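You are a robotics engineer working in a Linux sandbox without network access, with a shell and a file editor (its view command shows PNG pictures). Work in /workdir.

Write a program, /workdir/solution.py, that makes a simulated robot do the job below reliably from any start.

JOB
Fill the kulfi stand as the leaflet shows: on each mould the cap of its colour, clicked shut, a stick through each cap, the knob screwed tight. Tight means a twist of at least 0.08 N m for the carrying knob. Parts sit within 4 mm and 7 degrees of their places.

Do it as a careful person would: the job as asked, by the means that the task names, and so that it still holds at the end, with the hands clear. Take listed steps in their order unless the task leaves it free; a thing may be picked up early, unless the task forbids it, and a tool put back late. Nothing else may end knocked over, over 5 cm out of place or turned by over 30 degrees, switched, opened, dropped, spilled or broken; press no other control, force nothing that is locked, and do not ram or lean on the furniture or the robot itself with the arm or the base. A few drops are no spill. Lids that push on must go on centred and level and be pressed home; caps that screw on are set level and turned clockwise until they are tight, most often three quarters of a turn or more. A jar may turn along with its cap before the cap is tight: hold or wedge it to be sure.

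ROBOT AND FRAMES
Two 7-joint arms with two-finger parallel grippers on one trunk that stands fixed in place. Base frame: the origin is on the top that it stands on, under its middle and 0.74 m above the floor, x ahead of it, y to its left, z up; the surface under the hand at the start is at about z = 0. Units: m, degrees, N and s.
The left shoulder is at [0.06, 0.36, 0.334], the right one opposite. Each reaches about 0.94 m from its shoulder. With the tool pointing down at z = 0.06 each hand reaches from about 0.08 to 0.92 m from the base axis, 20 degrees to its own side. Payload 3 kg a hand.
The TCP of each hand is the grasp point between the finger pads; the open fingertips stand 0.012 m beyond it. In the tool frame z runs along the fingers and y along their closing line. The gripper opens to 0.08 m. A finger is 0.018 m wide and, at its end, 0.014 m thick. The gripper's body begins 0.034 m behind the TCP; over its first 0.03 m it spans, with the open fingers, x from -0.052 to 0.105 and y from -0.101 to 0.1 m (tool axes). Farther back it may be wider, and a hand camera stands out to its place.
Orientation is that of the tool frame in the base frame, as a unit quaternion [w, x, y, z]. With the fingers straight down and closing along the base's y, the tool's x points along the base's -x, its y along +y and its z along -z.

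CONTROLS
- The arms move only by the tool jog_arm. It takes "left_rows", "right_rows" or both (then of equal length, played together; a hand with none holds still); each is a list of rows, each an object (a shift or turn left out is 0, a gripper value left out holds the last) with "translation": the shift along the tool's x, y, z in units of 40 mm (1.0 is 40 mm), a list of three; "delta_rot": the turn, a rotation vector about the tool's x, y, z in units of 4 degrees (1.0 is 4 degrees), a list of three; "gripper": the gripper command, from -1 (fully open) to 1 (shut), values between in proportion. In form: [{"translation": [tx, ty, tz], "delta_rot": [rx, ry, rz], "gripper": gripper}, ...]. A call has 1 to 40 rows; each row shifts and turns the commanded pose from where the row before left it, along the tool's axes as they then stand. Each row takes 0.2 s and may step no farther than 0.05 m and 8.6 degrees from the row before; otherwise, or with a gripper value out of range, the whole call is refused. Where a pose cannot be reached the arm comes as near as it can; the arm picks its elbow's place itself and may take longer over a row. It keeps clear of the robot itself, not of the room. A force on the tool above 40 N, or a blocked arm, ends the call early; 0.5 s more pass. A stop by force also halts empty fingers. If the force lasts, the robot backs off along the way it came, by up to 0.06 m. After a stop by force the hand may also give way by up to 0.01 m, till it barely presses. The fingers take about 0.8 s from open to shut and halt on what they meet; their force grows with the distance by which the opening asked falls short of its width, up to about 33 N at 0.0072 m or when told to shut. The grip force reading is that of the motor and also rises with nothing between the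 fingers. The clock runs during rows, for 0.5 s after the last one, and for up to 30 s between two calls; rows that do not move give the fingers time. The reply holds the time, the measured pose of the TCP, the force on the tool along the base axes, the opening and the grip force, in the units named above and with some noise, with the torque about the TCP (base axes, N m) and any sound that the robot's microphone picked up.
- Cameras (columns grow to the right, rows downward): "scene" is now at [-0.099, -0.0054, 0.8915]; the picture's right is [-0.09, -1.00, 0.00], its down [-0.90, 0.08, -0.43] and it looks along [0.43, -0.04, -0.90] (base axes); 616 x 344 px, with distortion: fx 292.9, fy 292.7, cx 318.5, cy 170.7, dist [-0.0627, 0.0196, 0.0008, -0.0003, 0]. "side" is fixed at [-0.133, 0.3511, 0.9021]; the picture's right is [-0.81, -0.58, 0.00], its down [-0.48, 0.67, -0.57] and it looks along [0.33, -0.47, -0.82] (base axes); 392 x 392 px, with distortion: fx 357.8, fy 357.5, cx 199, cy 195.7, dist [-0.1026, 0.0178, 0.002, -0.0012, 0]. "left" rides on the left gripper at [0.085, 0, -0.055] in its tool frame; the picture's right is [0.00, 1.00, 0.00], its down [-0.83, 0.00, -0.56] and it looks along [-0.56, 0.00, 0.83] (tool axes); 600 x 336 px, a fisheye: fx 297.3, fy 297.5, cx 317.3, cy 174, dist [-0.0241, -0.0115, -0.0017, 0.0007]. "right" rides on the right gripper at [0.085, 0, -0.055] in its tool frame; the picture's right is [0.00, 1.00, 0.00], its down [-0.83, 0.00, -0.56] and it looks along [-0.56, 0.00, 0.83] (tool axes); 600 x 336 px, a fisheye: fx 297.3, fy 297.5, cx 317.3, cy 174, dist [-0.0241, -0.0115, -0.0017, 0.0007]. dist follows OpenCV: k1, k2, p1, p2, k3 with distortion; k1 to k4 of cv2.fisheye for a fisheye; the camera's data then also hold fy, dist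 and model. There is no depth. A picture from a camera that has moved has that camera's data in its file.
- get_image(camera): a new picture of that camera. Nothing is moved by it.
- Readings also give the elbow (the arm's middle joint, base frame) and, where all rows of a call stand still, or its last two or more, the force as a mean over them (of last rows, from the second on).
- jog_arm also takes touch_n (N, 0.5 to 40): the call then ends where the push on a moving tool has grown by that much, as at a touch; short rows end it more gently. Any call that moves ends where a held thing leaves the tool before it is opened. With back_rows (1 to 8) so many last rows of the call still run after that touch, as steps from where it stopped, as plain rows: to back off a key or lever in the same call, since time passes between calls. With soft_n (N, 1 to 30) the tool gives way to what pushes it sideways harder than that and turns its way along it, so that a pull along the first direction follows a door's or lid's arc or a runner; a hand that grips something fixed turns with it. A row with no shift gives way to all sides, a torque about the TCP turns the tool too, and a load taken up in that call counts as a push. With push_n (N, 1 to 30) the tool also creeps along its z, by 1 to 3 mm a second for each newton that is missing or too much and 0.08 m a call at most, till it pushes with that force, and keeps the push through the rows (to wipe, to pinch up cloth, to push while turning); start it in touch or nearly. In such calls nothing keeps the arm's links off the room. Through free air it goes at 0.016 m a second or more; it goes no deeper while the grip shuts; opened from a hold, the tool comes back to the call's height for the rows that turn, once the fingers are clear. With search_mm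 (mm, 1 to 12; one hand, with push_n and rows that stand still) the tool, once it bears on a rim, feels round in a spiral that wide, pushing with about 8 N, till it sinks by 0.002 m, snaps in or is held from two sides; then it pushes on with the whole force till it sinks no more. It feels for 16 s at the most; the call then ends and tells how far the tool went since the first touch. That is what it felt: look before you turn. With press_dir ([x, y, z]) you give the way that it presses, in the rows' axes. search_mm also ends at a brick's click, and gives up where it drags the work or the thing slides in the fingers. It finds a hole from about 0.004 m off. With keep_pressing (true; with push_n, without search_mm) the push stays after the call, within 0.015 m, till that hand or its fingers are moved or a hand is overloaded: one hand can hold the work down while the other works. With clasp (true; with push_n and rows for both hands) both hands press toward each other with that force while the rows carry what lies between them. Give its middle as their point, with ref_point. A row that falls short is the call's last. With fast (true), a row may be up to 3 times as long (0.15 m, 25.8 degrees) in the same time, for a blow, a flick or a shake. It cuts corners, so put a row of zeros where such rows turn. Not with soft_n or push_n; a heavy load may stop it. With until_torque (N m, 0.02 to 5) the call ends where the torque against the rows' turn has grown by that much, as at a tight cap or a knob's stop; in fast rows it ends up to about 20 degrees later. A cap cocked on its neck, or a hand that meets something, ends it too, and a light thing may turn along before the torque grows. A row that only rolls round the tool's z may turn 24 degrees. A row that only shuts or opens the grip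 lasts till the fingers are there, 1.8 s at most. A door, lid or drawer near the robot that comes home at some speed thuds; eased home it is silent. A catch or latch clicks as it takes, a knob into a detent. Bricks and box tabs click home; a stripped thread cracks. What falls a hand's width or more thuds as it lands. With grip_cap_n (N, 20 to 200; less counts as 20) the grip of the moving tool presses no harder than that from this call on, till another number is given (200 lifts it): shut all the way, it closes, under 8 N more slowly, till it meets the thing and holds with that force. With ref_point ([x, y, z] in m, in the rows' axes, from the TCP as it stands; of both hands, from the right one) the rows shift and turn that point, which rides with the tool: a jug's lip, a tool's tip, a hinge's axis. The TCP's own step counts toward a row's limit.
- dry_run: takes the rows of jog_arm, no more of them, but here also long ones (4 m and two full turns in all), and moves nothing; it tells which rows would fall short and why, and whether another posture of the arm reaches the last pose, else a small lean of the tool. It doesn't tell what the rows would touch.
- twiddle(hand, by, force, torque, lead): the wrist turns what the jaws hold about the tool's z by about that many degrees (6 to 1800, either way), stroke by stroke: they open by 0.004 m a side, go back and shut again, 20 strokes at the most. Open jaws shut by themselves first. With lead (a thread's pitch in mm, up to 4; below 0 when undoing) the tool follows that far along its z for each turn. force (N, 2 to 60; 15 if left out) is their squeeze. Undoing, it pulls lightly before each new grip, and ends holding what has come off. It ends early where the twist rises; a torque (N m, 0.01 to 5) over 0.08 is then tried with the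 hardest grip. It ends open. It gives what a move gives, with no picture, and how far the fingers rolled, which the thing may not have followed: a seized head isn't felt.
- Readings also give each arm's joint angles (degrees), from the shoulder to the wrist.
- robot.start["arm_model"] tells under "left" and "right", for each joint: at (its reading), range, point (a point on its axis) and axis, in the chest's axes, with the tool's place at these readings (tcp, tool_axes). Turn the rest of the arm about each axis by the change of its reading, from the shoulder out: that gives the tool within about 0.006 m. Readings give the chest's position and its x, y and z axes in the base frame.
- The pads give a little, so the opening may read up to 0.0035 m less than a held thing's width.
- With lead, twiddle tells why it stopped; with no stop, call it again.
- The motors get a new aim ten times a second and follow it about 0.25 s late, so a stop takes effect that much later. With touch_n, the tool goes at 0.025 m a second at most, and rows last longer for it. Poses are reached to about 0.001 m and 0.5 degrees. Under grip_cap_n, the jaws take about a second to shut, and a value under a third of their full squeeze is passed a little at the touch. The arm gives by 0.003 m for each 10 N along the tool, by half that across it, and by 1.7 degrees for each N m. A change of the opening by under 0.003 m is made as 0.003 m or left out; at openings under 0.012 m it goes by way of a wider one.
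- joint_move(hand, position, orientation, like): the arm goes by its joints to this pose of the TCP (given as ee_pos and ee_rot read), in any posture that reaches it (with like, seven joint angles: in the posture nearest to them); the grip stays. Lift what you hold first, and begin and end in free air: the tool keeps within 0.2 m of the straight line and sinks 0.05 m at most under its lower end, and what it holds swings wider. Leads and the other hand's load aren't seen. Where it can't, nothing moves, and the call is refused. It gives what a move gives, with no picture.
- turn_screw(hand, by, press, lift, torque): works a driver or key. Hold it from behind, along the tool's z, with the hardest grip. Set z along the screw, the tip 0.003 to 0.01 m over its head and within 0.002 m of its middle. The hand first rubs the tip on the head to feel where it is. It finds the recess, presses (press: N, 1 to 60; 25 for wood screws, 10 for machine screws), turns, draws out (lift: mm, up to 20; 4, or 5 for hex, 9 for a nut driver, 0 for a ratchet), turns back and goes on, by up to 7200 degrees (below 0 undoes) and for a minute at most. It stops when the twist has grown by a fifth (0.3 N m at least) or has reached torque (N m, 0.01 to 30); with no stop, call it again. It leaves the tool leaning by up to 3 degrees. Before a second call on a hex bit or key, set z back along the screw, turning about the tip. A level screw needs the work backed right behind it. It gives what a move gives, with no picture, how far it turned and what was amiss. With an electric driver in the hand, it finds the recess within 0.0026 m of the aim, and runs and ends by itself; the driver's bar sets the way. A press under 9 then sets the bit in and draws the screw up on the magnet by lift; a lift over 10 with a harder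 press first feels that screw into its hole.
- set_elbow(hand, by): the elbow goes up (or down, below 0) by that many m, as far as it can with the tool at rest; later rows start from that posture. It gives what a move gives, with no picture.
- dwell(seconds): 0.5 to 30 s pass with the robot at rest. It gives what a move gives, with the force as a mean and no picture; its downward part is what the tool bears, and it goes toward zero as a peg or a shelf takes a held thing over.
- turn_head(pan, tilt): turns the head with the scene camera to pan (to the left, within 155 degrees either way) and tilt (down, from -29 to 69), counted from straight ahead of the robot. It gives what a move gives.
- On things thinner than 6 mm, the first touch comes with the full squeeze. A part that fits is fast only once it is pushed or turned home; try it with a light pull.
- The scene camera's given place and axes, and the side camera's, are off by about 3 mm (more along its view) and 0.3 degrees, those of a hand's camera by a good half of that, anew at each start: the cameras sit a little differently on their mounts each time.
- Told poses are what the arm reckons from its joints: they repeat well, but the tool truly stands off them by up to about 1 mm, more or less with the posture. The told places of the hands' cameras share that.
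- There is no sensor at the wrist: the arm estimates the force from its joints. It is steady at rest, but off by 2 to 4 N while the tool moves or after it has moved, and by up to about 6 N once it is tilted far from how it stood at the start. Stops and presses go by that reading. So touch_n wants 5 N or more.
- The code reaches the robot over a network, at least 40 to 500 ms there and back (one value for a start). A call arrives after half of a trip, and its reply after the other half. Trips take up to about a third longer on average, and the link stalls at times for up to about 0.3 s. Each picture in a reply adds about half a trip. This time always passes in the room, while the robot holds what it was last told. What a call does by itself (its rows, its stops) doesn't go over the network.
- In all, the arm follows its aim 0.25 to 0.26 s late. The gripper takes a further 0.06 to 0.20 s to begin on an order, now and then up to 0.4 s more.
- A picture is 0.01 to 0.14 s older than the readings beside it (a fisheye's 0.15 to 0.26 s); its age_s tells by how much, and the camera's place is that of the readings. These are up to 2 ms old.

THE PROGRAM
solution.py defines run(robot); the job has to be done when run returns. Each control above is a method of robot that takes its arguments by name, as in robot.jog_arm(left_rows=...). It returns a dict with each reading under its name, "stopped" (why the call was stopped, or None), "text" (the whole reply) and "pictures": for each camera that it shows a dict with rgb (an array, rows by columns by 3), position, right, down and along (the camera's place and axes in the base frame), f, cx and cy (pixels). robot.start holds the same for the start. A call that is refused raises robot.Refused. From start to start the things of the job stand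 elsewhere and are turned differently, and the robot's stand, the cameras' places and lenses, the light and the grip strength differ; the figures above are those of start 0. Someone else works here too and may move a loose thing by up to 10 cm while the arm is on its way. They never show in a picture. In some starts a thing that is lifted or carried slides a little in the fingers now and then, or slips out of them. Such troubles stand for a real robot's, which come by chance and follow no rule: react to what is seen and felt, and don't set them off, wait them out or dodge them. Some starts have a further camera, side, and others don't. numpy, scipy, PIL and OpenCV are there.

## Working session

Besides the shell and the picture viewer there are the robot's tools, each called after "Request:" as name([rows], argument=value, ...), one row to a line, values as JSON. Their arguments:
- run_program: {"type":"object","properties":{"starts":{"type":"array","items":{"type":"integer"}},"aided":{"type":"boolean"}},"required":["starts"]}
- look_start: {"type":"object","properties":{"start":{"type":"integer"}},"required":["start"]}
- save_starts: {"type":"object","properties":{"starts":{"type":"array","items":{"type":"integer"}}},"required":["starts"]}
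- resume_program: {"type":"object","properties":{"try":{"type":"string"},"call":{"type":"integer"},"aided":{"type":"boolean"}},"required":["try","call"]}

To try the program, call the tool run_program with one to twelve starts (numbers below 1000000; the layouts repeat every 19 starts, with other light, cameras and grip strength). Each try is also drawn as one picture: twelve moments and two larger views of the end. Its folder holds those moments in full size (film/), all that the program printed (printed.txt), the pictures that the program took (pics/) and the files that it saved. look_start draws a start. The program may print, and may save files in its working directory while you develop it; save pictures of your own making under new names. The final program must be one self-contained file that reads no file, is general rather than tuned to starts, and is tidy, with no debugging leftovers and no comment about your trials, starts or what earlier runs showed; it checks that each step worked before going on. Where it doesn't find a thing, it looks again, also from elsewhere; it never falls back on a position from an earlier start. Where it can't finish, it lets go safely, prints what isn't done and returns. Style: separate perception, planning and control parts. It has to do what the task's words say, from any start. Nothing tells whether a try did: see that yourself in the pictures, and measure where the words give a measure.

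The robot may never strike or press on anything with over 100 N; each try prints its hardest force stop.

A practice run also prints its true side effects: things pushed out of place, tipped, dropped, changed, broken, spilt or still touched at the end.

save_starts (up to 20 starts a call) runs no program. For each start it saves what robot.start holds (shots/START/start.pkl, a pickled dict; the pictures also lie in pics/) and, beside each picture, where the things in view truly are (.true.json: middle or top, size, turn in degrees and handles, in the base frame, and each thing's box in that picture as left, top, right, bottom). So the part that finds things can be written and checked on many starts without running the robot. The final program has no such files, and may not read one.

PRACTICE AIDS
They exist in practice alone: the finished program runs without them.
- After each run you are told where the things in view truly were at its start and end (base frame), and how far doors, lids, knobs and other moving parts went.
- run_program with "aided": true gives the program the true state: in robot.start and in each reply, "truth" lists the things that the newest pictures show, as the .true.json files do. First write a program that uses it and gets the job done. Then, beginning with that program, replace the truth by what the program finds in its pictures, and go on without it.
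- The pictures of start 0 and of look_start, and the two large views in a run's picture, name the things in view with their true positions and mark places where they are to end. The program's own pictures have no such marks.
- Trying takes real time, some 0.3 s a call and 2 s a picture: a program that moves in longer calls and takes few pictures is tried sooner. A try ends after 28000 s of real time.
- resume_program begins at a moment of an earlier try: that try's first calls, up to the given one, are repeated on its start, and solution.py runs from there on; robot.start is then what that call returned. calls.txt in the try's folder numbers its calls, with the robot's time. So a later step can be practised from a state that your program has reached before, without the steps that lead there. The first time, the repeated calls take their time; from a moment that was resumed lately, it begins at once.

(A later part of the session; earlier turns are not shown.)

View /workdir/dev/a.png

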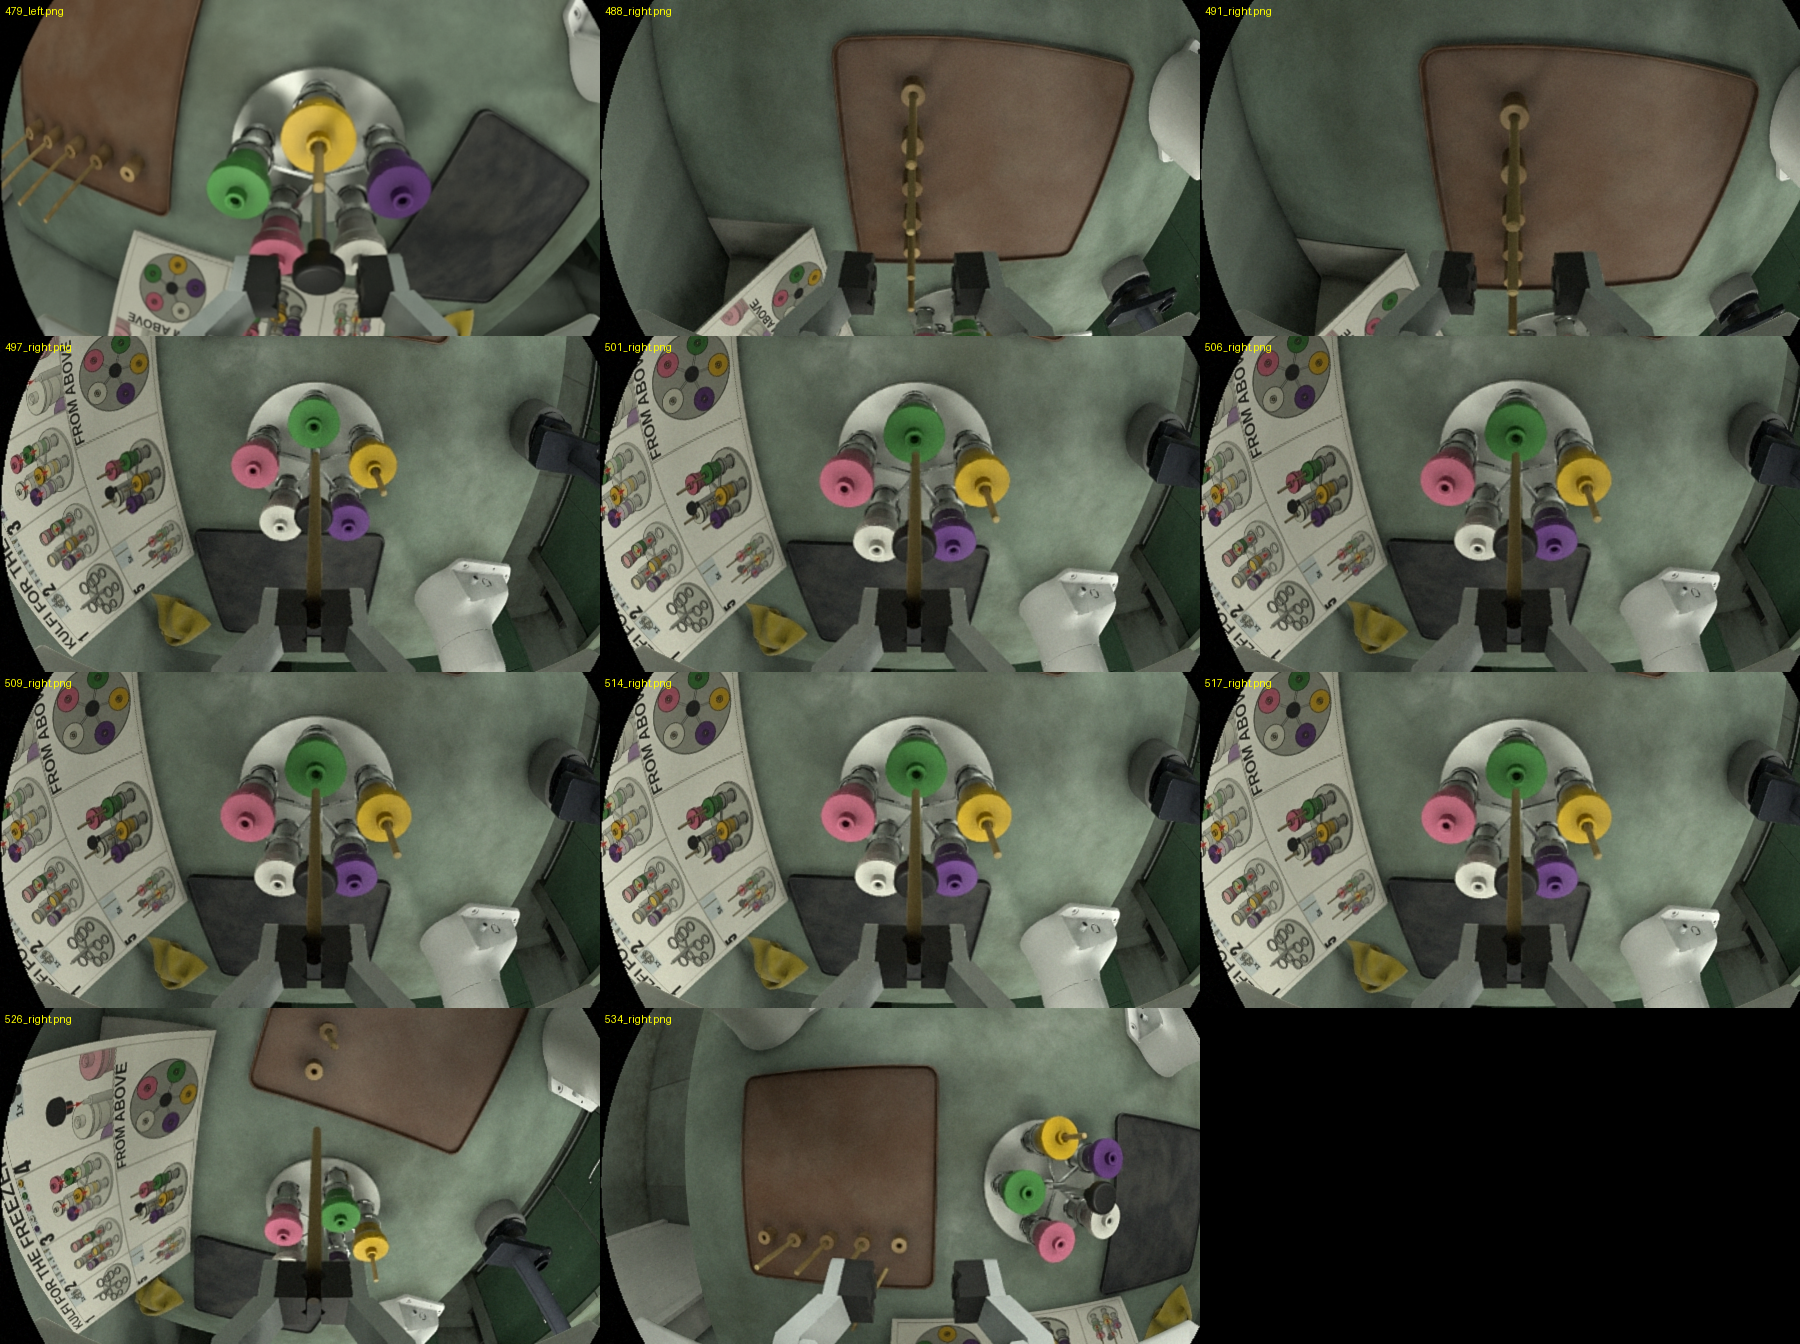

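```bash
cd /workdir; cat src/c_scene.py
```

```text
# ======================================================================================
# Perception: finding the stand and the parts, and keeping track of them
# ======================================================================================

CELL = 0.002
LEAST_SCORE = 0.27
LEAST_SUPPORT = 0.19
SURE_SUPPORT = 0.26
LEAST_LIKENESS = 0.3
LEAST_AT_HOME, SURELY_AT_HOME = 0.22, 0.29  # of the evidence for a part that was set on, and for one that was not
LEAST_STANDING = 0.24  # of the support for a part that stands at a new place
LEAST_IN_RING = 0.36  # of the support for a mould that has dropped into its ring
LEAST_FALLEN = 0.145  # of a fallen part's votes times its support
# Where a held part is looked for: how far down the fingers (m), give or take so much (m), and how many pixels wide.
SLIDES = ((0.0, 0.001, 8), (0.0, 0.004, 30), (0.009, 0.003, 20), (0.017, 0.003, 20))
LEVELS = np.arange(0.006, 0.04, 0.008)  # the heights at which the edges of a fallen part are looked for
DIRECTIONS = heading(np.arange(0, 180, 12))
WORK_MIDDLE = np.array([0.38, 0.0])
GRID = np.stack(np.meshgrid(np.arange(0.04, 0.62, CELL), np.arange(-0.72, 0.72, CELL), indexing="ij"), -1)


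def upright(shape, place, height=0.0):
    return Body(shape, np.array([place[0], place[1], height]), UP)


def grid_in(view, height):
    """Where the grid's cells show in the view at this height, and how much the view counts for each."""
    points = np.concatenate([GRID, np.full(GRID.shape[:2] + (1,), height)], -1)
    pixels = view.project(points)
    steepness = unit(view.eye - points)[..., 2]
    return pixels, ((view.sample(view.free.astype(np.float32), pixels) > 0.99) * steepness ** 4).astype(np.float32)


def edges_on_grid(view, height, directions):
    """For each direction, how clearly the view shows a level edge across it in each cell; and the cells' weights."""
    pixels, weight = grid_in(view, height)
    flat = view.sample(cv2.GaussianBlur(view.rgb, (0, 0), 0.8), pixels)
    gx, gy = (cv2.Scharr(flat, cv2.CV_32F, dy, 1 - dy) / 32 for dy in (0, 1))
    xx, xy, yy = (gx * gx).sum(2), (gx * gy).sum(2), (gy * gy).sum(2)
    edges = []
    for cos, sin in directions.astype(np.float32):
        across = np.maximum(xx * cos * cos + 2 * xy * cos * sin + yy * sin * sin, 0)
        edge = np.maximum(np.sqrt(across) - 1.5 * np.sqrt(np.maximum(xx + yy - across, 0)), 0) ** 2
        edges.append(np.float32(edge / (edge + (1.5 * view.faint) ** 2)))
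    return np.array(edges), weight


def rim_votes(views, height, radius):
    """For each cell of the grid, how well the views bear out a level circle round it (0 to 1)."""
    votes, weights = np.zeros((2, *GRID.shape[:2]), np.float32)
    for view in views:
        edges, weight = edges_on_grid(view, height, DIRECTIONS)
        own = np.zeros((*GRID.shape[:2], 2), np.float32)
        for edge, (cos, sin) in zip(edges, DIRECTIONS):
            for step in (radius / CELL, -radius / CELL):
                shift = np.array([[1, 0, step * sin], [0, 1, step * cos]])
                own += cv2.warpAffine(np.dstack([weight * edge, weight]), shift, edge.shape[::-1]) / 30
        votes += cv2.dilate(own[..., 0], np.ones((3, 3)))
        weights += own[..., 1]
    return votes / (weights + 0.2)


def mean_on_grid(views, images, heights):
    """For each cell of the grid, the mean of the views' images at these heights over it."""
    total, weights = np.zeros((2, *GRID.shape[:2]), np.float32)
    for view, image in zip(views, images):
        for height in heights:
            pixels, weight = grid_in(view, height)
            total += weight * view.sample(image, pixels)
            weights += weight
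    return total / (weights + 0.2 * len(heights))


def rod_image(view):
    """How clearly each pixel lies on something thin and yellowish (0 to 1)."""
    yellow = cv2.GaussianBlur(view.rgb @ np.float32([1, 1, -2]), (0, 0), 1.0)
    ridge = cv2.morphologyEx(yellow, cv2.MORPH_TOPHAT, cv2.getStructuringElement(cv2.MORPH_ELLIPSE, (17, 17)))
    return ridge ** 2 / (ridge ** 2 + 20 ** 2)


def likeness(patch, colour, tints):
    """How like the tints are to the patch in that colour (0 to 1)."""
    depth = np.linalg.norm(patch.tints[colour])
    miss = np.linalg.norm(tints[..., :2] - patch.tints[colour], axis=-1) / (0.09 + 0.27 * depth)
    off = np.maximum(patch.lightness[0] - 0.7 * depth - tints[..., 2], tints[..., 2] - patch.lightness[1])
    return np.exp(-0.5 * (miss ** 2 + (off.clip(0) / 0.2) ** 2))


def cell_at(place):
    return tuple(np.round((place - GRID[0, 0]) / CELL).astype(int))


def peaks(votes, least, apart, count):
    """The best places on the grid, with their votes."""
    votes, found = cv2.GaussianBlur(votes, (0, 0), 0.8), []
    while len(found) < count and votes.max() > least:
        place = GRID[np.unravel_index(votes.argmax(), votes.shape)]
        found.append((place, float(votes.max())))
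        votes = votes * (np.linalg.norm(GRID - place, axis=2) > apart)
    return found


@dataclass
class Stand:
    """The kulfi stand: its centre on the table, and the direction from there to the yellow mould's ring."""
    centre: np.ndarray
    angle: float

    def bearing(self, colour):
        return self.angle + 72 * COLOURS.index(colour)

    def place(self, colour):
        """The middle of that colour's ring; for any other colour, the post."""
        return self.centre + RING_CIRCLE * heading(self.bearing(colour)) if colour in COLOURS else self.centre

    def bodies(self):
        return ([upright(DISC, self.centre), upright(POST, self.centre)]
                + [upright(shape, self.place(colour)) for colour in COLOURS for shape in (RING, CUP)])

    def moved(self, motion):
        rot, shift = motion
        return Stand(rot[:2, :2] @ self.centre + shift[:2], self.angle + np.degrees(np.arctan2(rot[1, 0], rot[0, 0])))


@dataclass
class Tray:
    centre: np.ndarray
    angle: float

    def beyond_rim(self, points):
        """How far outside the rim the points are, seen from above; below zero inside it."""
        local = (points[..., :2] - self.centre) @ heading(self.angle + np.array([0, 90])).T
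        return (np.abs(local) - TRAY_SIZE / 2).max(-1)


def floor_at(points, trays):
    """The height of the tray or table under the points."""
    return TRAY_FLOOR * np.any([tray.beyond_rim(points) < 0 for tray in trays], 0)


@dataclass(eq=False)
class Part:
    """A part that is still to be fitted, where it was last seen."""
    kind: Kind
    colour: str
    body: Body
    ring: np.ndarray = None  # for a mould that has dropped into its ring, the middle of that

    @property
    def fallen(self):
        return self.ring is None and self.body.tilt > FALLEN

    @property
    def standing(self):
        return bool(not self.fallen and self.body.foot[2] < TRAY_FLOOR + 0.001)

    @property
    def patch(self):
        return self.kind.side if self.fallen else self.kind.top

    def bodies(self):
        return [self.body] + [Body(HOLDER, self.body.foot, UP)] * (self.kind is STICKS and self.standing)

    def patch_points(self, eye):
        """Where its colour shows: all round on one that is upright, on the near side of one that has fallen."""
        rings = np.array([self.body.ring(height, self.patch.radius) for height in self.patch.heights])
        nearest = np.argsort(np.linalg.norm(rings[0] - eye, axis=1))
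        return rings[:, nearest[:5] if self.fallen else nearest].reshape(-1, 3)

    def likeness(self, views, others):
        """How like its own colour the views show it (0 to 1); the steeper a view, the more it counts."""
        total, weights = 0.0, 0.0
        for view in views:
            points = self.patch_points(view.eye)
            seen = points[view.shows(points, others)]
            if len(seen):
                tints = np.median(view.tints(view.project(seen)[None])[0], 0)
                weight = unit(view.eye - seen[0])[2] ** 4 * (len(seen) / len(points)) ** 4
                total += weight * np.log(likeness(self.patch, self.colour, tints) + 0.05)
                weights += weight
        return np.exp(total / weights) if weights > (len(views) > 1) * 0.1 else 0.0


def find_stand(views):
    """The stand, with the ring nearest to the robot taken for the front one; None if the views don't show it."""
    discs = peaks(rim_votes(views, DISC.height, DISC.radius) * (GRID[..., 0] > 0.15), 0.45, 0.1, 1)
    if not discs:
        return None
    centre, angles = discs[0][0], np.arange(144.0, 216.0)
    cells = np.round((centre + RING_CIRCLE * heading(angles[:, None] + 72 * np.arange(5)) - GRID[0, 0]) / CELL)
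    rims = [(RING.height, RING.radius)] + [(kind.seat + kind.rim[0], kind.rim[1]) for kind in (MOULDS, CAPS)]
    votes = cv2.GaussianBlur(np.max([rim_votes(views, *rim) for rim in rims], 0), (0, 0), 1.5)
    return Stand(centre, angles[cv2.remap(votes, *np.float32(cells.T[::-1]), cv2.INTER_LINEAR).sum(0).argmax()])


def find_trays(views, stand):
    """The trays on either side of the stand, or those of them that the views show."""
    seen = [edges_on_grid(view, TRAY_RIM, np.eye(2)) for view in views]
    edges = sum(edge * weight for edge, weight in seen) / (sum(weight for _, weight in seen) + 0.1)
    edges, angles = [cv2.blur(edge, (3, 3)) for edge in edges], np.arange(-24.0, 24.1, 1.5)
    middle, votes = int(TRAY_SIZE.max() / CELL * 0.75), []
    for angle in angles:
        axes, vote = heading(angle + np.array([0, 90])), 0
        for i, edge in enumerate(edges):
            sides = (np.array([-0.5, 0.5])[:, None, None] * TRAY_SIZE[i] * axes[i]
                     + np.linspace(-0.45, 0.45, 100)[:, None] * TRAY_SIZE[1 - i] * axes[1 - i])
            kernel = np.zeros((2 * middle + 1, 2 * middle + 1), np.float32)
            np.add.at(kernel, tuple(np.round(sides.reshape(-1, 2) / CELL).astype(int).T + middle), 1 / 400)
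            vote = vote + cv2.filter2D(edge, -1, kernel, borderType=cv2.BORDER_CONSTANT)
        votes.append(vote)
    best, aside = np.argmax(votes, 0), np.abs(GRID[..., 1] - stand.centre[1]) > 0.17
    return [Tray(place, angles[best[cell_at(place)]])
            for place, _ in peaks(np.max(votes, 0) * aside, 0.35, TRAY_SIZE.min(), 2)]


def find_leaflet(views):
    """The middle of the line on which the leaflet's white stands on the table; None if the views don't show it."""
    white, weights = np.zeros((2, *GRID.shape[:2]), np.float32)
    for view in views:
        pixels, weight = grid_in(view, 0.0)
        lightness = view.tints(pixels)[..., 2]
        if weight.any():
            white += weight * np.clip((lightness - np.percentile(lightness[weight > 0], 70)) / 0.3, 0, 1)
            weights += weight
    strip = cv2.blur(white / (weights + 0.01), (round(LEAFLET_WIDTH / CELL), 5))
    found = peaks((np.roll(strip, -3, 0) - np.roll(strip, 3, 0)) * (GRID[..., 0] > 0.44), 0.3, 0.1, 1)
    return found[0][0] if found else None


def clear_of(bodies, radius):
    """The cells of the grid on which something of this radius has room beside the bodies."""
    room = np.ones(GRID.shape[:2], bool)
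    for x, y, width, _ in (column for body in bodies for column in body.columns()):
        room &= np.hypot(GRID[..., 0] - x, GRID[..., 1] - y) > width + radius
    return room


def find_parts(views, kind, colours, known):
    """The upright parts of a kind and of these colours that the views show, beside the known bodies."""
    if not colours:
        return []
    votes = rim_votes(views, TRAY_FLOOR - 0.001 + kind.rim[0], kind.rim[1])
    if kind is STICKS:
        votes = np.sqrt(votes * mean_on_grid(views, [rod_image(view) for view in views], np.linspace(0.05, 0.135, 6)))
    found = peaks(votes * (GRID[..., 0] < 0.53) * clear_of(known, kind.rim[1] - 0.005), 0.3, 1.5 * kind.rim[1], 20)
    parts = [[Part(kind, colour, upright(kind.shape, place, TRAY_FLOOR)) for colour in colours] for place, _ in found]
    scores = np.reshape([vote * part.likeness(views, known) for row, (_, vote) in zip(parts, found) for part in row],
                        (len(found), len(colours)))
    return [parts[i][j] for i, j in zip(*linear_sum_assignment(-scores)) if scores[i, j] > LEAST_SCORE]


def resting(shape, tilt, bearing):
    """A body that rests on a tray with its middle over the origin, tilted towards the bearing."""
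    cos, sin = heading(tilt)
    axis = np.r_[sin * heading(bearing), cos]
    lift = max(radius * sin - height * cos for height, radius in shape.outline)
    return Body(shape, np.r_[-axis[:2] * shape.height / 2, TRAY_FLOOR + lift], axis)


def edges_by_level(views):
    """For each of the levels and directions, how clearly the views show an edge at or next to each cell."""
    def widened(edges, weight):
        return np.array([cv2.dilate(edge, np.ones((3, 3))) for edge in edges]) * weight, weight

    sums = [[sum(part) for part in zip(*(widened(*edges_on_grid(view, height, DIRECTIONS)) for view in views))]
            for height in LEVELS]
    return [edges / (weights + 0.1) for edges, weights in sums]


def gathered(maps, offsets):
    """For each cell, the mean of the maps, each read at its offset from that cell."""
    return sum(np.roll(each, -np.round(offset[:2] / CELL).astype(int), (0, 1))
               for each, offset in zip(maps, offsets)) / len(offsets)


def outline_votes(edges, body):
    """For each cell, how well the edges bear out the body, as seen from above, shifted from the origin to there."""
    points, tangents = body.contour(UP, 0.006)
    hidden = body.contains(points[:, None] + np.arange(0, 0.05, 0.002)[:, None] * UP).any(1)
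    seen = ~hidden & (np.abs(tangents[:, 2]) < 0.9)
    levels = np.abs(points[seen, 2:] - LEVELS).argmin(1)
    directions = np.abs(tangents[seen, :2] @ DIRECTIONS.T).argmin(1)
    return gathered([edges[i][j] for i, j in zip(levels, directions)], points[seen])


def refit(views, part, bodies, others, reach):
    """The part where these bodies of it best fit the views, and their support; it is kept standing, or in its ring."""
    side = unit(np.cross(UP, part.body.axis) + [1e-6, 0, 0])
    rise = 0.15 * part.body.shape.radius if part.fallen else 0.003
    pivot, spread = part.body.middle, [0.003, 0.003, 0, 0, 0, 0] if part.standing else [0.003, 0.003, rise, 6, 6, 6]
    if part.ring is not None:
        pivot, spread = part.ring, [0.001, 0.001, 0.0015, 5, 5, 0]
    motion, support = fit_bodies(views, bodies, spread, reach, others, pivot, np.c_[np.cross(side, UP), side, UP])
    return replace(part, body=part.body.moved(motion)), support


def settle(views, part, others):
    """The part where it best fits the views that look down on it, and how well they bear it out."""
    middle = part.body.middle
    weights = np.array([view.shows(middle[None], others)[0] * unit(view.eye - middle)[2] for view in views])
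    views = [views[i] for i in np.argsort(-weights)[:3] if weights[i] > min(0.7, 0.9 * weights.max())]
    part, support = refit(views, part, [part.body], others, 11)
    return part, support * min(2 * part.likeness(views, others), 1)


def find_fallen(views, edges, kind, colour, known, back, least):
    """A part where it has fallen, short of the table's back, and how well the views bear it out; or None and 0."""
    if kind is STICKS:
        images = [rod_image(view) for view in views]
    else:
        images = [np.float32(likeness(kind.side, colour, view.tints(view.pixels))) for view in views]
    paint = mean_on_grid(views, images, [0.007 + kind.shape.radius * 0.7])
    room = clear_of(known, 0.002 if kind is STICKS else -0.005) * (GRID[..., 0] > 0.13) * (GRID[..., 0] < back)
    guesses = []
    for tilt in kind.tilts:
        for bearing in np.arange(0, 360, 0.6 / kind.shape.height if tilt < 180 else 360):
            body = resting(kind.shape, tilt, bearing)
            points = body.at(np.linspace(0, 0.14, 24)[:, None]) if kind is STICKS else body.ring(*kind.side.heights, 0.006)
            votes = outline_votes(edges, body) * np.sqrt(gathered([paint] * len(points), points)) * room
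            guesses += [(vote, body.moved((np.eye(3), np.r_[place, 0]))) for place, vote in peaks(votes, 0.0, 0.05, 2)]
    fits = [(*settle(views, Part(kind, colour, body), known), vote)
            for vote, body in sorted(guesses, key=lambda guess: -guess[0])[:4 if kind is STICKS else 16]]
    part, support, vote = max(fits, key=lambda fit: fit[1] * fit[2], default=(None, 0, 0))
    return (part, support) if support * vote > least * (2 if kind is STICKS else 1) else (None, 0.0)


def find_in_ring(views, colour, place, known):
    """A mould that has dropped into the ring at the place, where it may lean; and how well the views bear it out."""
    ring = np.r_[place, RING_LEVEL]
    axes = [UP] + [unit(np.r_[0.27 * heading(bearing), 1.0]) for bearing in range(0, 360, 45)]
    guesses = [Part(MOULDS, colour, Body(MOULD, ring - 0.035 * axis, axis), ring) for axis in axes]
    return max((settle(views, guess, known) for guess in guesses), key=lambda fit: fit[1])


class Scene:
    """Where the stand and the loose parts were last seen, and what is on the stand."""

    def __init__(self):
        self.leaflet = None
        self.stand = None
        self.trays = []
        self.loose = []
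        self.empty_holders = []
        self.fitted = []         # the steps whose parts are on the stand
        self.misses = Counter()  # how often each part was searched for in vain

    def standing(self, shape, place):
        """A body of the shape that stands at the place, on a tray or on the table."""
        return upright(shape, place, floor_at(place, self.trays))

    def home(self, kind, colour):
        return upright(kind.shape, self.stand.place(colour), kind.seat)

    def receiver(self, kind, colour):
        """The body that is to take a part, where that can be seen on its own."""
        if kind is KNOBS:
            return upright(POST, self.stand.centre)
        return self.home(BELOW[kind], colour) if kind in BELOW else None

    def assembly(self):
        return self.stand.bodies() + [self.home(*step) for step in self.fitted] if self.stand else []

    def loose_bodies(self, without=None):
        return [body for part in self.loose if part is not without for body in part.bodies()]

    def candidates(self, kind, colour):
        return [part for part in self.loose if part.kind is kind and (kind is STICKS or part.colour == colour)]

    def missing(self, kind):
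        """The colours of the parts of a kind that are neither on the stand nor known to be loose."""
        colours = [step[1] for step in STEPS if step[0] is kind and step not in self.fitted]
        if kind is STICKS:
            return (len(colours) - len(self.candidates(kind, None))) * list(BAMBOO.tints)
        return [colour for colour in colours if not self.candidates(kind, colour)]

    def lacks(self, kind, colour):
        """Whether a part that this step might need is missing or has fallen."""
        return (bool({colour, *BAMBOO.tints} & set(self.missing(kind)))
                or any(part.fallen for part in self.candidates(kind, colour)))

    def free_places(self, kind, without=None):
        """A few places at which a part of the kind can be stood: in the empty holders, or else well apart on the trays."""
        others = self.assembly() + self.loose_bodies(without)
        if kind is STICKS:
            return [holder.foot for holder in self.empty_holders
                    if all(np.linalg.norm((body.foot - holder.foot)[:2]) > 0.015 for body in others)]
        spots = GRID[::5, ::5]
        room = np.min([np.linalg.norm(spots - body.middle[:2], axis=2) - body.shape.radius
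                       for body in others + self.empty_holders], 0, initial=0.11)
        on_tray = np.any([tray.beyond_rim(spots) < -0.045 for tray in self.trays], 0)
        votes = (room > 0.055) * on_tray * (1 + 5 * room - np.linalg.norm((spots - WORK_MIDDLE) * [2, 1], axis=2))
        return [np.r_[place, TRAY_FLOOR] for place, _ in peaks(np.kron(votes, np.ones((5, 5))), 0.1, 0.09, 6)]

    def forget(self, part):
        self.loose = [other for other in self.loose if other is not part]

    def take_up(self, part):
        self.forget(part)
        self.empty_holders += part.bodies()[1:]

    def take_survey(self, views):
        """Finds the stand and all loose parts anew; a part that does not stand where it stood gets a closer search."""
        def stood_there(part):
            return any(old.kind is part.kind and not old.fallen
                       and np.linalg.norm((old.body.foot - part.body.foot)[:2]) < 0.006 for old in before)

        if self.leaflet is None:
            self.leaflet = find_leaflet(views)
        stand, before = find_stand(views), self.loose if self.stand else None
        if stand and self.stand:
            stand.angle += 72 * round((self.stand.angle - stand.angle) / 72)
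        self.stand, self.loose = stand or self.stand, []
        if self.stand is None:
            return
        self.trays = max(find_trays(views, self.stand), self.trays, key=len)
        for kind in (CAPS, MOULDS, STICKS, KNOBS):
            found = find_parts(views, kind, self.missing(kind), self.assembly() + self.loose_bodies() + self.empty_holders)
            self.loose += [replace(part, body=self.standing(kind.shape, part.body.foot))
                           for part in found if before is None or stood_there(part)]
        edges = edges_by_level(views) if any(self.missing(kind) for kind in KINDS) else None
        for kind in (CAPS, MOULDS, STICKS, KNOBS):
            for colour in self.missing(kind):
                self.search(views, edges, kind, colour)

    def search(self, views, edges, kind, colour):
        """Adds a missing part to the loose ones if the views show it; after each miss a fainter sign of it will do."""
        known, back = self.assembly() + self.loose_bodies(), 0.56 if self.leaflet is None else self.leaflet[0] - 0.005
        least = LEAST_FALLEN * 0.85 ** min(self.misses[kind, colour], 3)
        finds = [find_fallen(views, edges, kind, colour, known, back, least)]
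        for part in find_parts(views, kind, 3 * [colour], known):
            part.body = self.standing(kind.shape, part.body.foot)
            support = settle(views, part, known)[1]
            if support > LEAST_STANDING:
                finds.append((part, support + 0.05))
        if kind is MOULDS:
            part, support = find_in_ring(views, colour, self.stand.place(colour), known)
            if support > LEAST_IN_RING:
                finds.append((part, support))
        part, _ = max(finds, key=lambda find: find[1])
        if part:
            self.loose.append(part)
        else:
            self.misses[kind, colour] += 1

    def track_part(self, views, part):
        """Sharpens a part's place, by the last view alone where it stands; tells whether it is still there."""
        others = self.assembly() + self.loose_bodies(without=part)
        reach = 10 if part.standing or len(views) > 1 else 20
        found, support = refit(views[-1:] if part.standing else views, part, part.bodies(), others, reach)
        coloured = part.patch.glossy and support > 0.35 or found.likeness(views[-1:], others) >= LEAST_LIKENESS
        if support < (SURE_SUPPORT if part.kind is STICKS else LEAST_SUPPORT) or not coloured:
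            self.forget(part)
            return False
        part.body = found.body
        return True

    def track_stand(self, view, held=()):
        """Sharpens the stand's place; tells whether it is still there."""
        motion, support = fit_bodies([view], self.assembly(), [0.003, 0.003, 0, 0, 0, 3.0], 10,
                                     [*held, *self.loose_bodies()])
        if support >= LEAST_SUPPORT:
            self.stand = self.stand.moved(motion)
        return support >= LEAST_SUPPORT

    def locate(self, view, body, held=()):
        """Where a body of the assembly truly is, and the fit's support."""
        others = [other for other in self.assembly()
                  if other.shape is not body.shape or np.linalg.norm(other.foot - body.foot) > 0.01]
        motion, support = fit_bodies([view], [body], [0.001, 0.001, 0, 0, 0, 0], 6, [*held, *others])
        return body.moved(motion), support

    def evidence_at_home(self, view, kind, colour, short):
        """How well edges and colour bear out that the part is in its home, or at most that far short of it."""
        body, support = max((self.locate(view, self.home(kind, colour).moved((np.eye(3), lift * UP)))
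                             for lift in np.arange(0.0, short + 0.001, 0.002)), key=lambda fit: fit[1])
        part = Part(kind, "bamboo" if kind is STICKS else colour, body)
        return support if kind.top.glossy else support * np.sqrt(part.likeness([view], self.assembly()))


def stick_tip(view, body):
    """A ray to the lower end of a held stick, where its hue ends or its shade takes a step; None if it shows no end."""
    level = body.at((view.eye - body.foot) @ body.axis)
    line = level + STICK.radius * unit(view.eye - level) - body.axis / np.linspace(1 / 0.096, 1 / 0.6, 560)[:, None]
    colours = np.log(view.sample(view.rgb, view.project(line)[None])[0] + 8)
    change = colours - np.median(colours[:200], 0)
    shade = change.mean(1, keepdims=True)
    steps = shade[:, 0] - np.cumsum(np.gradient(cv2.GaussianBlur(shade, (0, 0), 4)[:, 0]).clip(-0.004, 0.004))
    unlike = np.hypot(np.linalg.norm(change - shade, axis=1) / 0.13, (steps - np.median(steps[:200])) / 0.22)
    end = np.cumsum(1 - np.minimum(unlike, 2)).argmax()
    return unit(line[end] - view.eye) if 110 < end < len(line) - 20 else None


def stick_slide(view, body):
    """The motion by which a held stick has slid along the fingers, as the rim of its upper end shows it."""
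    around = np.r_[-50:51:10, 130:231:10]
    rim = body.at(STICK.height - STICK_BEVEL) + STICK.radius * heading(around) @ view.tool[:, :2].T
    tangents = heading(around + 90) @ view.tool[:, :2].T
    fits = []
    for drop, slide, reach in SLIDES:
        lower = -drop * body.axis
        (rot, shift), support = fit_motion([view], lambda _, motion: (rim + lower + motion[1], tangents), view.tcp,
                                           view.tool, np.array([0, 0.0002, slide, 0, 0, 0]), reach)
        fits.append((support - 0.15 * bool(fits), support, (rot, shift + lower)))
    _, support, motion = max(fits, key=lambda fit: fit[0])
    return motion if support > 0.4 else STILL


def track_held_stick(view, body):
    """As track_held, for a stick: its sides give its lean across the picture, and its two ends the rest."""
    tcp, tool = view.tcp, view.tool
    motion, support = fit_bodies([view], [replace(body, shape=STICK_SIDES)], [0, 0.0004, 0, 0.5, 0, 0], 8, [], tcp, tool)
    body = body.moved(motion)
    body = body.moved(stick_slide(view, body))
    ray = stick_tip(view, body)
    if support < LEAST_SUPPORT or ray is None:
        return None
    pivot = body.at((tcp - body.foot) @ body.axis)
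    length = np.linalg.norm(pivot - body.foot)
    eye = view.eye - (STICK.radius - STICK_BEVEL) * tool[:, 0]
    nearest = eye + ray * ((pivot - eye) @ ray)
    foot = nearest + ray * np.sqrt(max(length ** 2 - ((nearest - pivot) ** 2).sum(), 0))
    return Body(STICK, foot, unit(pivot - foot))


def track_held(view, body):
    """Where a part now sits between the fingers, having been where body says; None if it can't be made out."""
    if body.shape is STICK:
        return track_held_stick(view, body)
    across, fits = view.tool[:, 1], []
    frame = np.c_[np.cross(body.axis, across), across, -body.axis]
    skew = 0.2 + 4 * abs(body.axis @ view.tool[:, 0])  # the jaws may not square up a part that they take aslant
    for drop, slide, reach in SLIDES:
        lower = replace(body, foot=body.at(-drop))
        motion, support = fit_bodies([view], [lower], [slide, 0.0004, slide, skew, 1200 * slide, 0], reach,
                                     pivot=view.tcp, frame=frame)
        fits.append((support - 0.04 * bool(fits) - 7 * drop, support, lower.moved(motion)))
    _, support, body = max(fits, key=lambda fit: fit[0])
    return body if support >= LEAST_SUPPORT else None
```

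```bash
cd /workdir; cp solution.py dev/final_043.py; cp -r src src_043; cat > solution.py <<'E'
import numpy as np
def run(robot):
    print(robot.start["text"])
    def jog(dz, n, **o):
        r = robot.jog_arm(right_rows=[{"translation": [0, 0, dz / n / 0.04]}] * n, **o)
        print(dz, n, o, r["stopped"], np.round(r["right_ee_pos"], 4), np.round(r["right_ft_force"], 1), flush=True)
    def rest():
        r = robot.dwell(seconds=0.5); print("  rest", np.round(r["right_ft_force"], 1))
    rest()
    for touch in (7, 7, 8, 9, 10):
        jog(-0.03, 1); rest()
        jog(0.01, 1, touch_n=touch); rest()
        jog(0.01, 1, touch_n=touch); rest()
        jog(0.01, 5, touch_n=touch); rest()
E
grep -n "waiting_height\|CLOSE_OVER =" -A2 src/d_planning.py | head -20
```

```text
13:CLOSE_OVER = 0.04     # how far over its grasp a hand halts for a close look
14-PITCHES = (0.0, -14.0, 14.0, -20.0, -26.0, 26.0, -38.0, 38.0)  # at which a hand may take a part
15-OFFER_PITCHES = (0.0, -14.0, 14.0, -24.0, -32.0)               # the same, for a part that it is to offer
--
467:def waiting_height(kind):
468-    """Where a held part's foot waits over its place; a stick's end waits where it shows against the plain cap."""
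469-    return kind.ledges[0] + (0.028 if kind is STICKS else 0.014)
```

Request:
resume_program(try="043_start202", call=450)

```text
start 202: the program ran to its end; ended at 951 s after 41 calls; force stops 0; side effects: none; picture: runs/044_start202/film.png
truly, at the start (base frame, m): kulfi stand middle [0.34, 0.065, 0.074], turned -70.0 degrees; mango mould middle [0.303, 0.265, 0.048], turned -90.0 degrees; bamboo stick middle [0.423, -0.142, 0.074], turned -91.0 degrees; pista mould middle [0.443, 0.425, 0.048], turned -90.0 degrees; bamboo stick middle [0.422, -0.192, 0.074], turned -91.0 degrees; rose mould middle [0.378, 0.335, 0.048], turned -90.0 degrees; bamboo stick middle [0.422, -0.242, 0.074], turned -91.0 degrees; malai mould middle [0.463, 0.255, 0.048], turned -90.0 degrees; bamboo stick middle [0.421, -0.292, 0.074], turned -91.0 degrees; jamun mould middle [0.321, 0.473, 0.048], turned -13.0 degrees; bamboo stick middle [0.421, -0.342, 0.074], turned -91.0 degrees; yellow mould cap middle [0.322, -0.221, 0.016], turned -91.0 degrees; green mould cap middle [0.232, -0.225, 0.016], turned -91.0 degrees; pink mould cap middle [0.328, -0.136, 0.016], turned -91.0 degrees; white mould cap middle [0.238, -0.14, 0.016], turned -91.0 degrees; purple mould cap middle [0.236, -0.31, 0.016], turned -91.0 degrees
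truly, at the end (base frame, m): kulfi stand middle [0.34, 0.064, 0.074], turned -70.0 degrees; mango mould middle [0.281, 0.043, 0.056], turned -117.0 degrees; bamboo stick middle [0.422, -0.141, 0.074], turned -95.0 degrees; pista mould middle [0.342, 0.0, 0.056], turned 178.0 degrees; bamboo stick middle [0.422, -0.192, 0.074], turned -91.0 degrees; rose mould middle [0.402, 0.047, 0.056], turned -91.0 degrees; bamboo stick middle [0.422, -0.242, 0.074], turned -91.0 degrees; malai mould middle [0.377, 0.118, 0.056], turned -86.0 degrees; bamboo stick middle [0.421, -0.292, 0.074], turned -91.0 degrees; jamun mould middle [0.301, 0.115, 0.056], turned -169.0 degrees; bamboo stick middle [0.421, -0.341, 0.074], turned -93.0 degrees; yellow mould cap middle [0.281, 0.043, 0.102], turned -101.0 degrees; green mould cap middle [0.342, 0.0, 0.102], turned 140.0 degrees; pink mould cap middle [0.402, 0.047, 0.102], turned -47.0 degrees; white mould cap middle [0.377, 0.118, 0.102], turned -95.0 degrees; purple mould cap middle [0.301, 0.115, 0.102], turned 37.0 degrees
[-0.5, -24.2, -69.7, 117.9, 0.5, 85.0, -45.7]
left_elbow: [-0.0439, 0.4359, 0.634]
right_ee_pos: [0.3432, -0.0001, 0.1721]
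right_ee_rot: [-0.011, 0.713, -0.701, -0.006]
right_ft_force: [0.1, 1.0, -0.4]
right_torque: [-0.16, -0.07, 0.15]
right_gripper_width: 0.0
right_finger_force: 20.5
right_joint angles: [33.7, 0.1, 18.0, 146.0, 0.9, 32.5, -40.0]
right_elbow: [0.1122, -0.295, 0.6499]
right joints allow a turn about the tool's z of: [160.0, -160.0]
chest position: [0.0002, 0.0001, 0.334]
chest axes: [[1.0, 0.0, 0.0], [0.0, 1.0, 0.0], [0.0, 0.0, 1.0]]
head pan, tilt: [6.5, 62.5]
  rest [ 0.1  0.8 -0.2]
-0.03 1 {} None [ 3.432e-01 -2.000e-04  2.019e-01] [-0.2  1.1 -3.3]
  rest [ 0.   1.6 -2.9]
0.01 1 {'touch_n': 7} None [ 0.3429 -0.0004  0.1923] [ 0.  -0.3 -0.4]
  rest [ 0.1 -0.4 -0.5]
0.01 1 {'touch_n': 7} None [ 3.430e-01 -3.000e-04  1.822e-01] [-0.2  0.7  0.4]
  rest [-0.3  0.6  0.3]
0.01 5 {'touch_n': 7} None [ 3.432e-01 -3.000e-04  1.725e-01] [ 0.8 -0.5 -0.1]
  rest [ 0.8 -0.5 -0.2]
-0.03 1 {} None [ 0.343  -0.0005  0.2027] [-0.6  0.4 -3.7]
  rest [-0.4  0.4 -3.6]
0.01 1 {'touch_n': 7} None [ 0.3432 -0.0005  0.1922] [-0.7  0.3  2.3]
  rest [-0.6  0.3  2.2]
0.01 1 {'touch_n': 7} None [3.428e-01 3.000e-04 1.819e-01] [ 0.5 -0.7 -0.4]
  rest [ 0.5 -0.6 -0.7]
0.01 5 {'touch_n': 7} None [3.428e-01 1.000e-04 1.721e-01] [0.  1.6 1.2]
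  rest [0.1 1.6 1.2]
-0.03 1 {} None [ 3.430e-01 -1.000e-04  2.032e-01] [-0.2  2.  -2.3]
  rest [-0.2  1.9 -1.7]
0.01 1 {'touch_n': 8} None [ 3.434e-01 -2.000e-04  1.927e-01] [0.5 2.1 0.2]
  rest [0.6 2.2 0.2]
0.01 1 {'touch_n': 8} None [ 3.433e-01 -1.000e-04  1.817e-01] [-0.2  1.1  1.2]
  rest [-0.3  1.2  1.2]
0.01 5 {'touch_n': 8} None [ 0.343  -0.0004  0.1722] [ 0.2  1.7 -0.3]
  rest [ 0.3  1.6 -0.2]
-0.03 1 {} None [ 0.3432 -0.0007  0.2019] [-0.9  1.2 -0.9]
  rest [-1.   1.4 -0.7]
0.01 1 {'touch_n': 9} None [ 0.3431 -0.0005  0.1923] [-0.4  1.6  1.1]
  rest [-0.5  1.7  0.9]
0.01 1 {'touch_n': 9} None [ 0.3429 -0.0005  0.1824] [ 1.3  0.2 -0.6]
  rest [ 1.4  0.1 -0.5]
0.01 5 {'touch_n': 9} None [ 3.434e-01 -2.000e-04  1.726e-01] [-0.1  0.7  0.2]
  rest [-0.2  0.7  0.3]
-0.03 1 {} None [ 0.3432 -0.0006  0.2015] [ 0.8  0.4 -3. ]
  rest [ 0.6  0.2 -1.9]
0.01 1 {'touch_n': 10} None [ 0.3431 -0.0005  0.192 ] [0.9 1.  0.2]
  rest [0.9 1.1 0.3]
0.01 1 {'touch_n': 10} None [ 0.3433 -0.0004  0.1822] [ 0.2  1.1 -0.4]
  rest [ 0.1  1.1 -0.4]
0.01 5 {'touch_n': 10} None [3.432e-01 2.000e-04 1.720e-01] [ 0.  -0.3 -1.2]
  rest [ 0.1 -0.3 -1.4]
```

```bash
cd /workdir; ls runs/043_start202/pics/*.png | sed -n 88,125p | xargs -n1 basename | tr '\n' ' '; python3 - <<'E'
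from PIL import Image, ImageDraw
fs=['455_left','458_left','463_left','470_left','497_right','501_right','506_right','517_right','526_right']
import glob
al=sorted(glob.glob('runs/043_start202/pics/[5-7]*.png'))
print([a.split('/')[-1] for a in al])
E
```

```text
541_right.png 546_left.png 549_left.png 552_left.png 557_left.png 564_left.png 567_left.png 574_left.png 577_left.png 586_left.png 592_left.png 599_left.png 602_left.png 609_left.png 612_left.png 621_left.png 630_right.png 637_right.png 640_right.png 647_right.png 650_right.png 653_right.png 662_right.png 668_right.png 672_right.png 675_right.png 678_right.png 683_left.png 687_left.png 690_left.png 695_left.png 699_left.png 702_left.png 705_left.png 710_right.png 713_right.png 716_right.png 722_right.png ['501_right.png', '506_right.png', '509_right.png', '514_right.png', '517_right.png', '526_right.png', '534_right.png', '537_right.png', '541_right.png', '546_left.png', '549_left.png', '552_left.png', '557_left.png', '564_left.png', '567_left.png', '574_left.png', '577_left.png', '586_left.png', '592_left.png', '599_left.png', '602_left.png', '609_left.png', '612_left.png', '621_left.png', '630_right.png', '637_right.png', '640_right.png', '647_right.png', '650_right.png', '653_right.png', '662_right.png', '668_right.png', '672_right.png', '675_right.png', '678_right.png', '683_left.png', '687_left.png', '690_left.png', '695_left.png', '699_left.png', '702_left.png', '705_left.png', '710_right.png', '713_right.png', '716_right.png', '722_right.png', '726_right.png', '729_right.png', '732_right.png', '737_left.png', '740_left.png', '743_left.png', '749_left.png', '753_left.png', '756_left.png', '759_left.png', '764_right.png', '767_right.png', '770_right.png', '775_right.png', '779_right.png', '783_right.png',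 '786_right.png', '791_left.png', '794_left.png', '797_left.png']
```

```bash
cd /workdir; cat dev/harness.py; cat dev/vt.py | head -40
```

```text
# ---- development harness ----
import pickle, sys, traceback
np.set_printoptions(precision=4, suppress=True, linewidth=220)
LOG=[]; TAG=['']; TRACE=open('trace.txt','w',buffering=1); NCALL=[0]; TRUTH={}; JOB=[None]
def T_(s): TRACE.write(s+'\n')
_look=Hand.look; _call=Hand.call
def look(self):
    v=_look(self); p=dict(self.readings['pictures'][self.side]); p['cam']=self.side; p['mount']=self.mount
    f=sys._getframe(1); p['tag']=TAG[0]+' '+f.f_code.co_name+'<'+f.f_back.f_code.co_name
    p['read']={k:x for k,x in self.readings.items() if k not in('pictures','arm_model','text')}; LOG.append(p); v.index=len(LOG)-1
    j=JOB[0]
    if j: 
        import copy
        sc=j.scene; B=lambda b:(b.foot.copy(),b.axis.copy())
        p['scene']=dict(stand=None if sc.stand is None else (sc.stand.centre.copy(),sc.stand.angle),loose=[(q.kind.name,q.colour,*B(q.body)) for q in sc.loose],fitted=[(k.name,c) for k,c in sc.fitted],held=None if not self.held else (self.held.kind.name,self.held.colour,*B(self.held.body)))
    T_(f'   picture {len(LOG)-1} {p["tag"]}')
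    for t in self.readings.get('truth',[]):
        if 'stick' in t['name']:
            if t['tilt']>4: T_(f"      truth: stick {t['centre']} tilt {t['tilt']}")
            continue
        o=TRUTH.get(t['name']); TRUTH[t['name']]=t
        if o and (np.abs(np.array(o['centre'])-t['centre']).max()>0.0015 or abs(o['tilt']-t['tilt'])>1): T_(f"      truth: {t['name']} {o['centre']} -> {t['centre']} tilt {t['tilt']} yaw {t['yaw']}")
    return v
def call(self,control,**a):
    try: r=_call(self,control,**a)
    except Trouble as t:
        T_(f'REFUSED {control} {t}'); raise
    NCALL[0]+=1
    if control not in('dwell','get_image') or r.get('heard'):
        extra=[l[:230] for l in r['text'].split('\n') if not l.startswith(('left_','right_','time_s','chest','head','left joints','right joints'))]
        opt={k:(len(x) if k.endswith('rows') else x) for k,x in a.items() if k not in('hand','position','orientation','like','press_dir')}
        dq=np.abs(self.posture-a['like']).max().round(1) if 'like' in a else ''
        T_(f"{NCALL[0]} t{r.get('time_s')} {self.side[0]} {control[:3]} {' '.join(f'{k[-6:]}={x}' for k,x in opt.items())} {self.pose[:3].round(4)} {self.pose[3:].round(1)} F{self.reading('ft_force')} w{self.opening} q{self.posture.round().astype(int).tolist()} {dq} {extra or ''}".replace(', ',','))
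    return r
Hand.look=look; Hand.call=call
_fit=fit_bodies
def fit_bodies(view,bodies,spread,reach,others=(),pivot=None,frame=np.eye(3)):
    m,s=_fit(view,bodies,spread,reach,others,pivot,frame); b=bodies[0].moved(m); f=sys._getframe(1)
    if f.f_back.f_code.co_name!='settle': T_(f"      fit {f.f_back.f_code.co_name if f.f_code.co_name=='refit' else f.f_code.co_name} n{len(bodies)} r{reach} support {s:.2f} foot {b.foot.round(4)} moved {((b.foot-bodies[0].foot)@frame*1000).round(1)} turn {(Rotation.from_matrix(m[0]).as_rotvec(degrees=True)@frame).round(1)}")
    return m,s
_step=Job.take_step
def take_step(self,kind,colour):
    TAG[0]=colour+'-'+kind.name; T_('== '+TAG[0]); return _step(self,kind,colour)
Job.take_step=take_step
_init=Job.__init__
def init(self,robot): _init(self,robot); JOB[0]=self
Job.__init__=init
_ts=Scene.take_survey
def ts(self,views):
    _ts(self,views); T_(f'   survey: {self.stand} '+' '.join(f'{p.colour}-{p.kind.name}{p.body.foot[:2].round(3)}'+(f'T{p.body.tilt:.0f}B{p.body.bearing:.0f}' if p.fallen or p.ring is not None else '') for p in self.loose))
Scene.take_survey=ts
_ti=Trouble.__init__
def ti(self,*a): T_('!! '+str(a[0])); Exception.__init__(self,*a)
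Trouble.__init__=ti
_play=Hand.play
def play(self,poses,**o):
    known=self.commanded is not None; st=_play(self,poses,**o)
    if not st: ERR.append((known,*(self.pose-poses[-1])))
    return st
ERR=[]; Hand.play=play
import time as _t; T0=_t.time()
def savelog(): pickle.dump(LOG,open('log.pkl','wb')); np.save('err.npy',np.array(ERR)); T_(f'real {_t.time()-T0:.0f} cpu {_t.process_time():.0f}')
_run=run
def run(robot):
    try:
        _run(robot)
        tr=robot.get_image(camera='scene').get('truth')
        if tr: pickle.dump(tr,open('end_truth.pkl','wb'))
    finally: savelog()

_lah=Hand.look_at_held
def look_at_held(self):
    old=self.held.body; r=_lah(self); new=self.held.body; k=self.held.kind
    d=(new.at(k.grasp)-old.at(k.grasp))*1000; a=np.degrees(np.arccos(min(1,new.axis@old.axis)))
    T_(f"      held {'SLID ' if np.linalg.norm(d)>2.8 or a>3 else ''}{k.name} by {d.round(1)} turn {a:.1f} foot in tool {(new.foot*1000).round(1)}")
    return r
Hand.look_at_held=look_at_held
import sys,pickle,glob,json,time
import numpy as np
np.set_printoptions(precision=4,suppress=True,linewidth=200)
src=''.join(open(f).read() for f in sorted(glob.glob('/workdir/src/[a-z]_*.py')))
open('/workdir/dev/sol.py','w').write(src)
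sys.path.insert(0,'/workdir/dev')
from sol import *
import sol
def tile(ims,out='/workdir/dev/a.png',cols=4):
    H=max(i.shape[0] for i in ims); W=max(i.shape[1] for i in ims)
    ims=[np.pad(i,((0,H-i.shape[0]),(0,W-i.shape[1]),(0,0))) for i in ims]
    while len(ims)%cols: ims.append(ims[0]*0)
    cv2.imwrite(out,np.vstack([np.hstack(ims[j:j+cols]) for j in range(0,len(ims),cols)])[...,::-1])
def draw(v,pts,size=450,label='',full=False,pad=8,gamma=0.75):
    if not isinstance(pts,list): pts=[pts]
    uv=[v.project(p) for p in pts if len(p)]; H,W=v.rgb.shape[:2]
    if full or not uv: lo,hi=np.array([0,0]),np.array([W,H])
    else:
        a=np.vstack(uv); lo=np.clip(a.min(0)-pad,0,[W-8,H-8]).astype(int); hi=np.clip(a.max(0)+pad,lo+8,[W,H]).astype(int)
    z=size/max(hi-lo); im=(255*(v.rgb[lo[1]:hi[1],lo[0]:hi[0]]/255)**gamma).astype(np.uint8); im=cv2.resize(im,None,fx=z,fy=z,interpolation=cv2.INTER_CUBIC)
    for u,c in zip(uv,[(255,0,0),(0,255,255),(255,0,255),(0,255,0),(255,128,0)]*20):
        for q in (u-lo+0.5)*z-0.5: cv2.circle(im,(int(round(q[0])),int(round(q[1]))),1,c,-1)
    im=np.ascontiguousarray(im[::-1,::-1]); cv2.putText(im,label,(3,14),0,0.45,(255,255,0),1); return im
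def logview(p,mount=CAMERA_MOUNT):
    h=p['cam']; return View(p,p['read'][h+'_ee_pos'],p['read'][h+'_gripper_width'],mount)
def startview(S,h,mount=CAMERA_MOUNT): return View(S['pictures'][h],S[h+'_ee_pos'],0.08,mount)
KIND={k.name:k for k in (MOULDS,CAPS,KNOBS,STICKS)}
def logscene(p):
    s=p['scene']; sc=Scene(); sc.stand=Stand(*s['stand']) if s['stand'] else None
    sc.loose=[Part(KIND[k],c,Body(KIND[k].shape,f,a)) for k,c,f,a in s['loose']]; sc.fitted=[(KIND[k],c) for k,c in s['fitted']]
    return sc
def logheld(p,v):
    h=p['scene']['held']
    return [] if not h else [Body(KIND[h[0]].shape,h[2],h[3]).moved((v.tool,v.tcp))]
def plot(curves,label='',lo=-1,hi=1,size=(400,200),marks=()):
    im=np.full((size[1],size[0],3),255,np.uint8); Y=lambda y:(hi-np.clip(y,lo,hi))/(hi-lo)*(size[1]-1)
    cv2.line(im,(0,int(Y(0))),(size[0],int(Y(0))),(200,200,200)); cv2.rectangle(im,(0,0),(size[0]-1,size[1]-1),(150,150,150))
    for c,col in zip(curves,[(255,0,0),(200,170,0),(0,0,0),(0,0,255),(0,160,0)]):
        cv2.polylines(im,[np.c_[np.linspace(0,size[0]-1,len(c)),Y(c)].astype(np.int32)],False,col)
    for m in marks: x=int(m/len(curves[0])*size[0]); cv2.line(im,(x,0),(x,size[1]),(0,200,0))
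```

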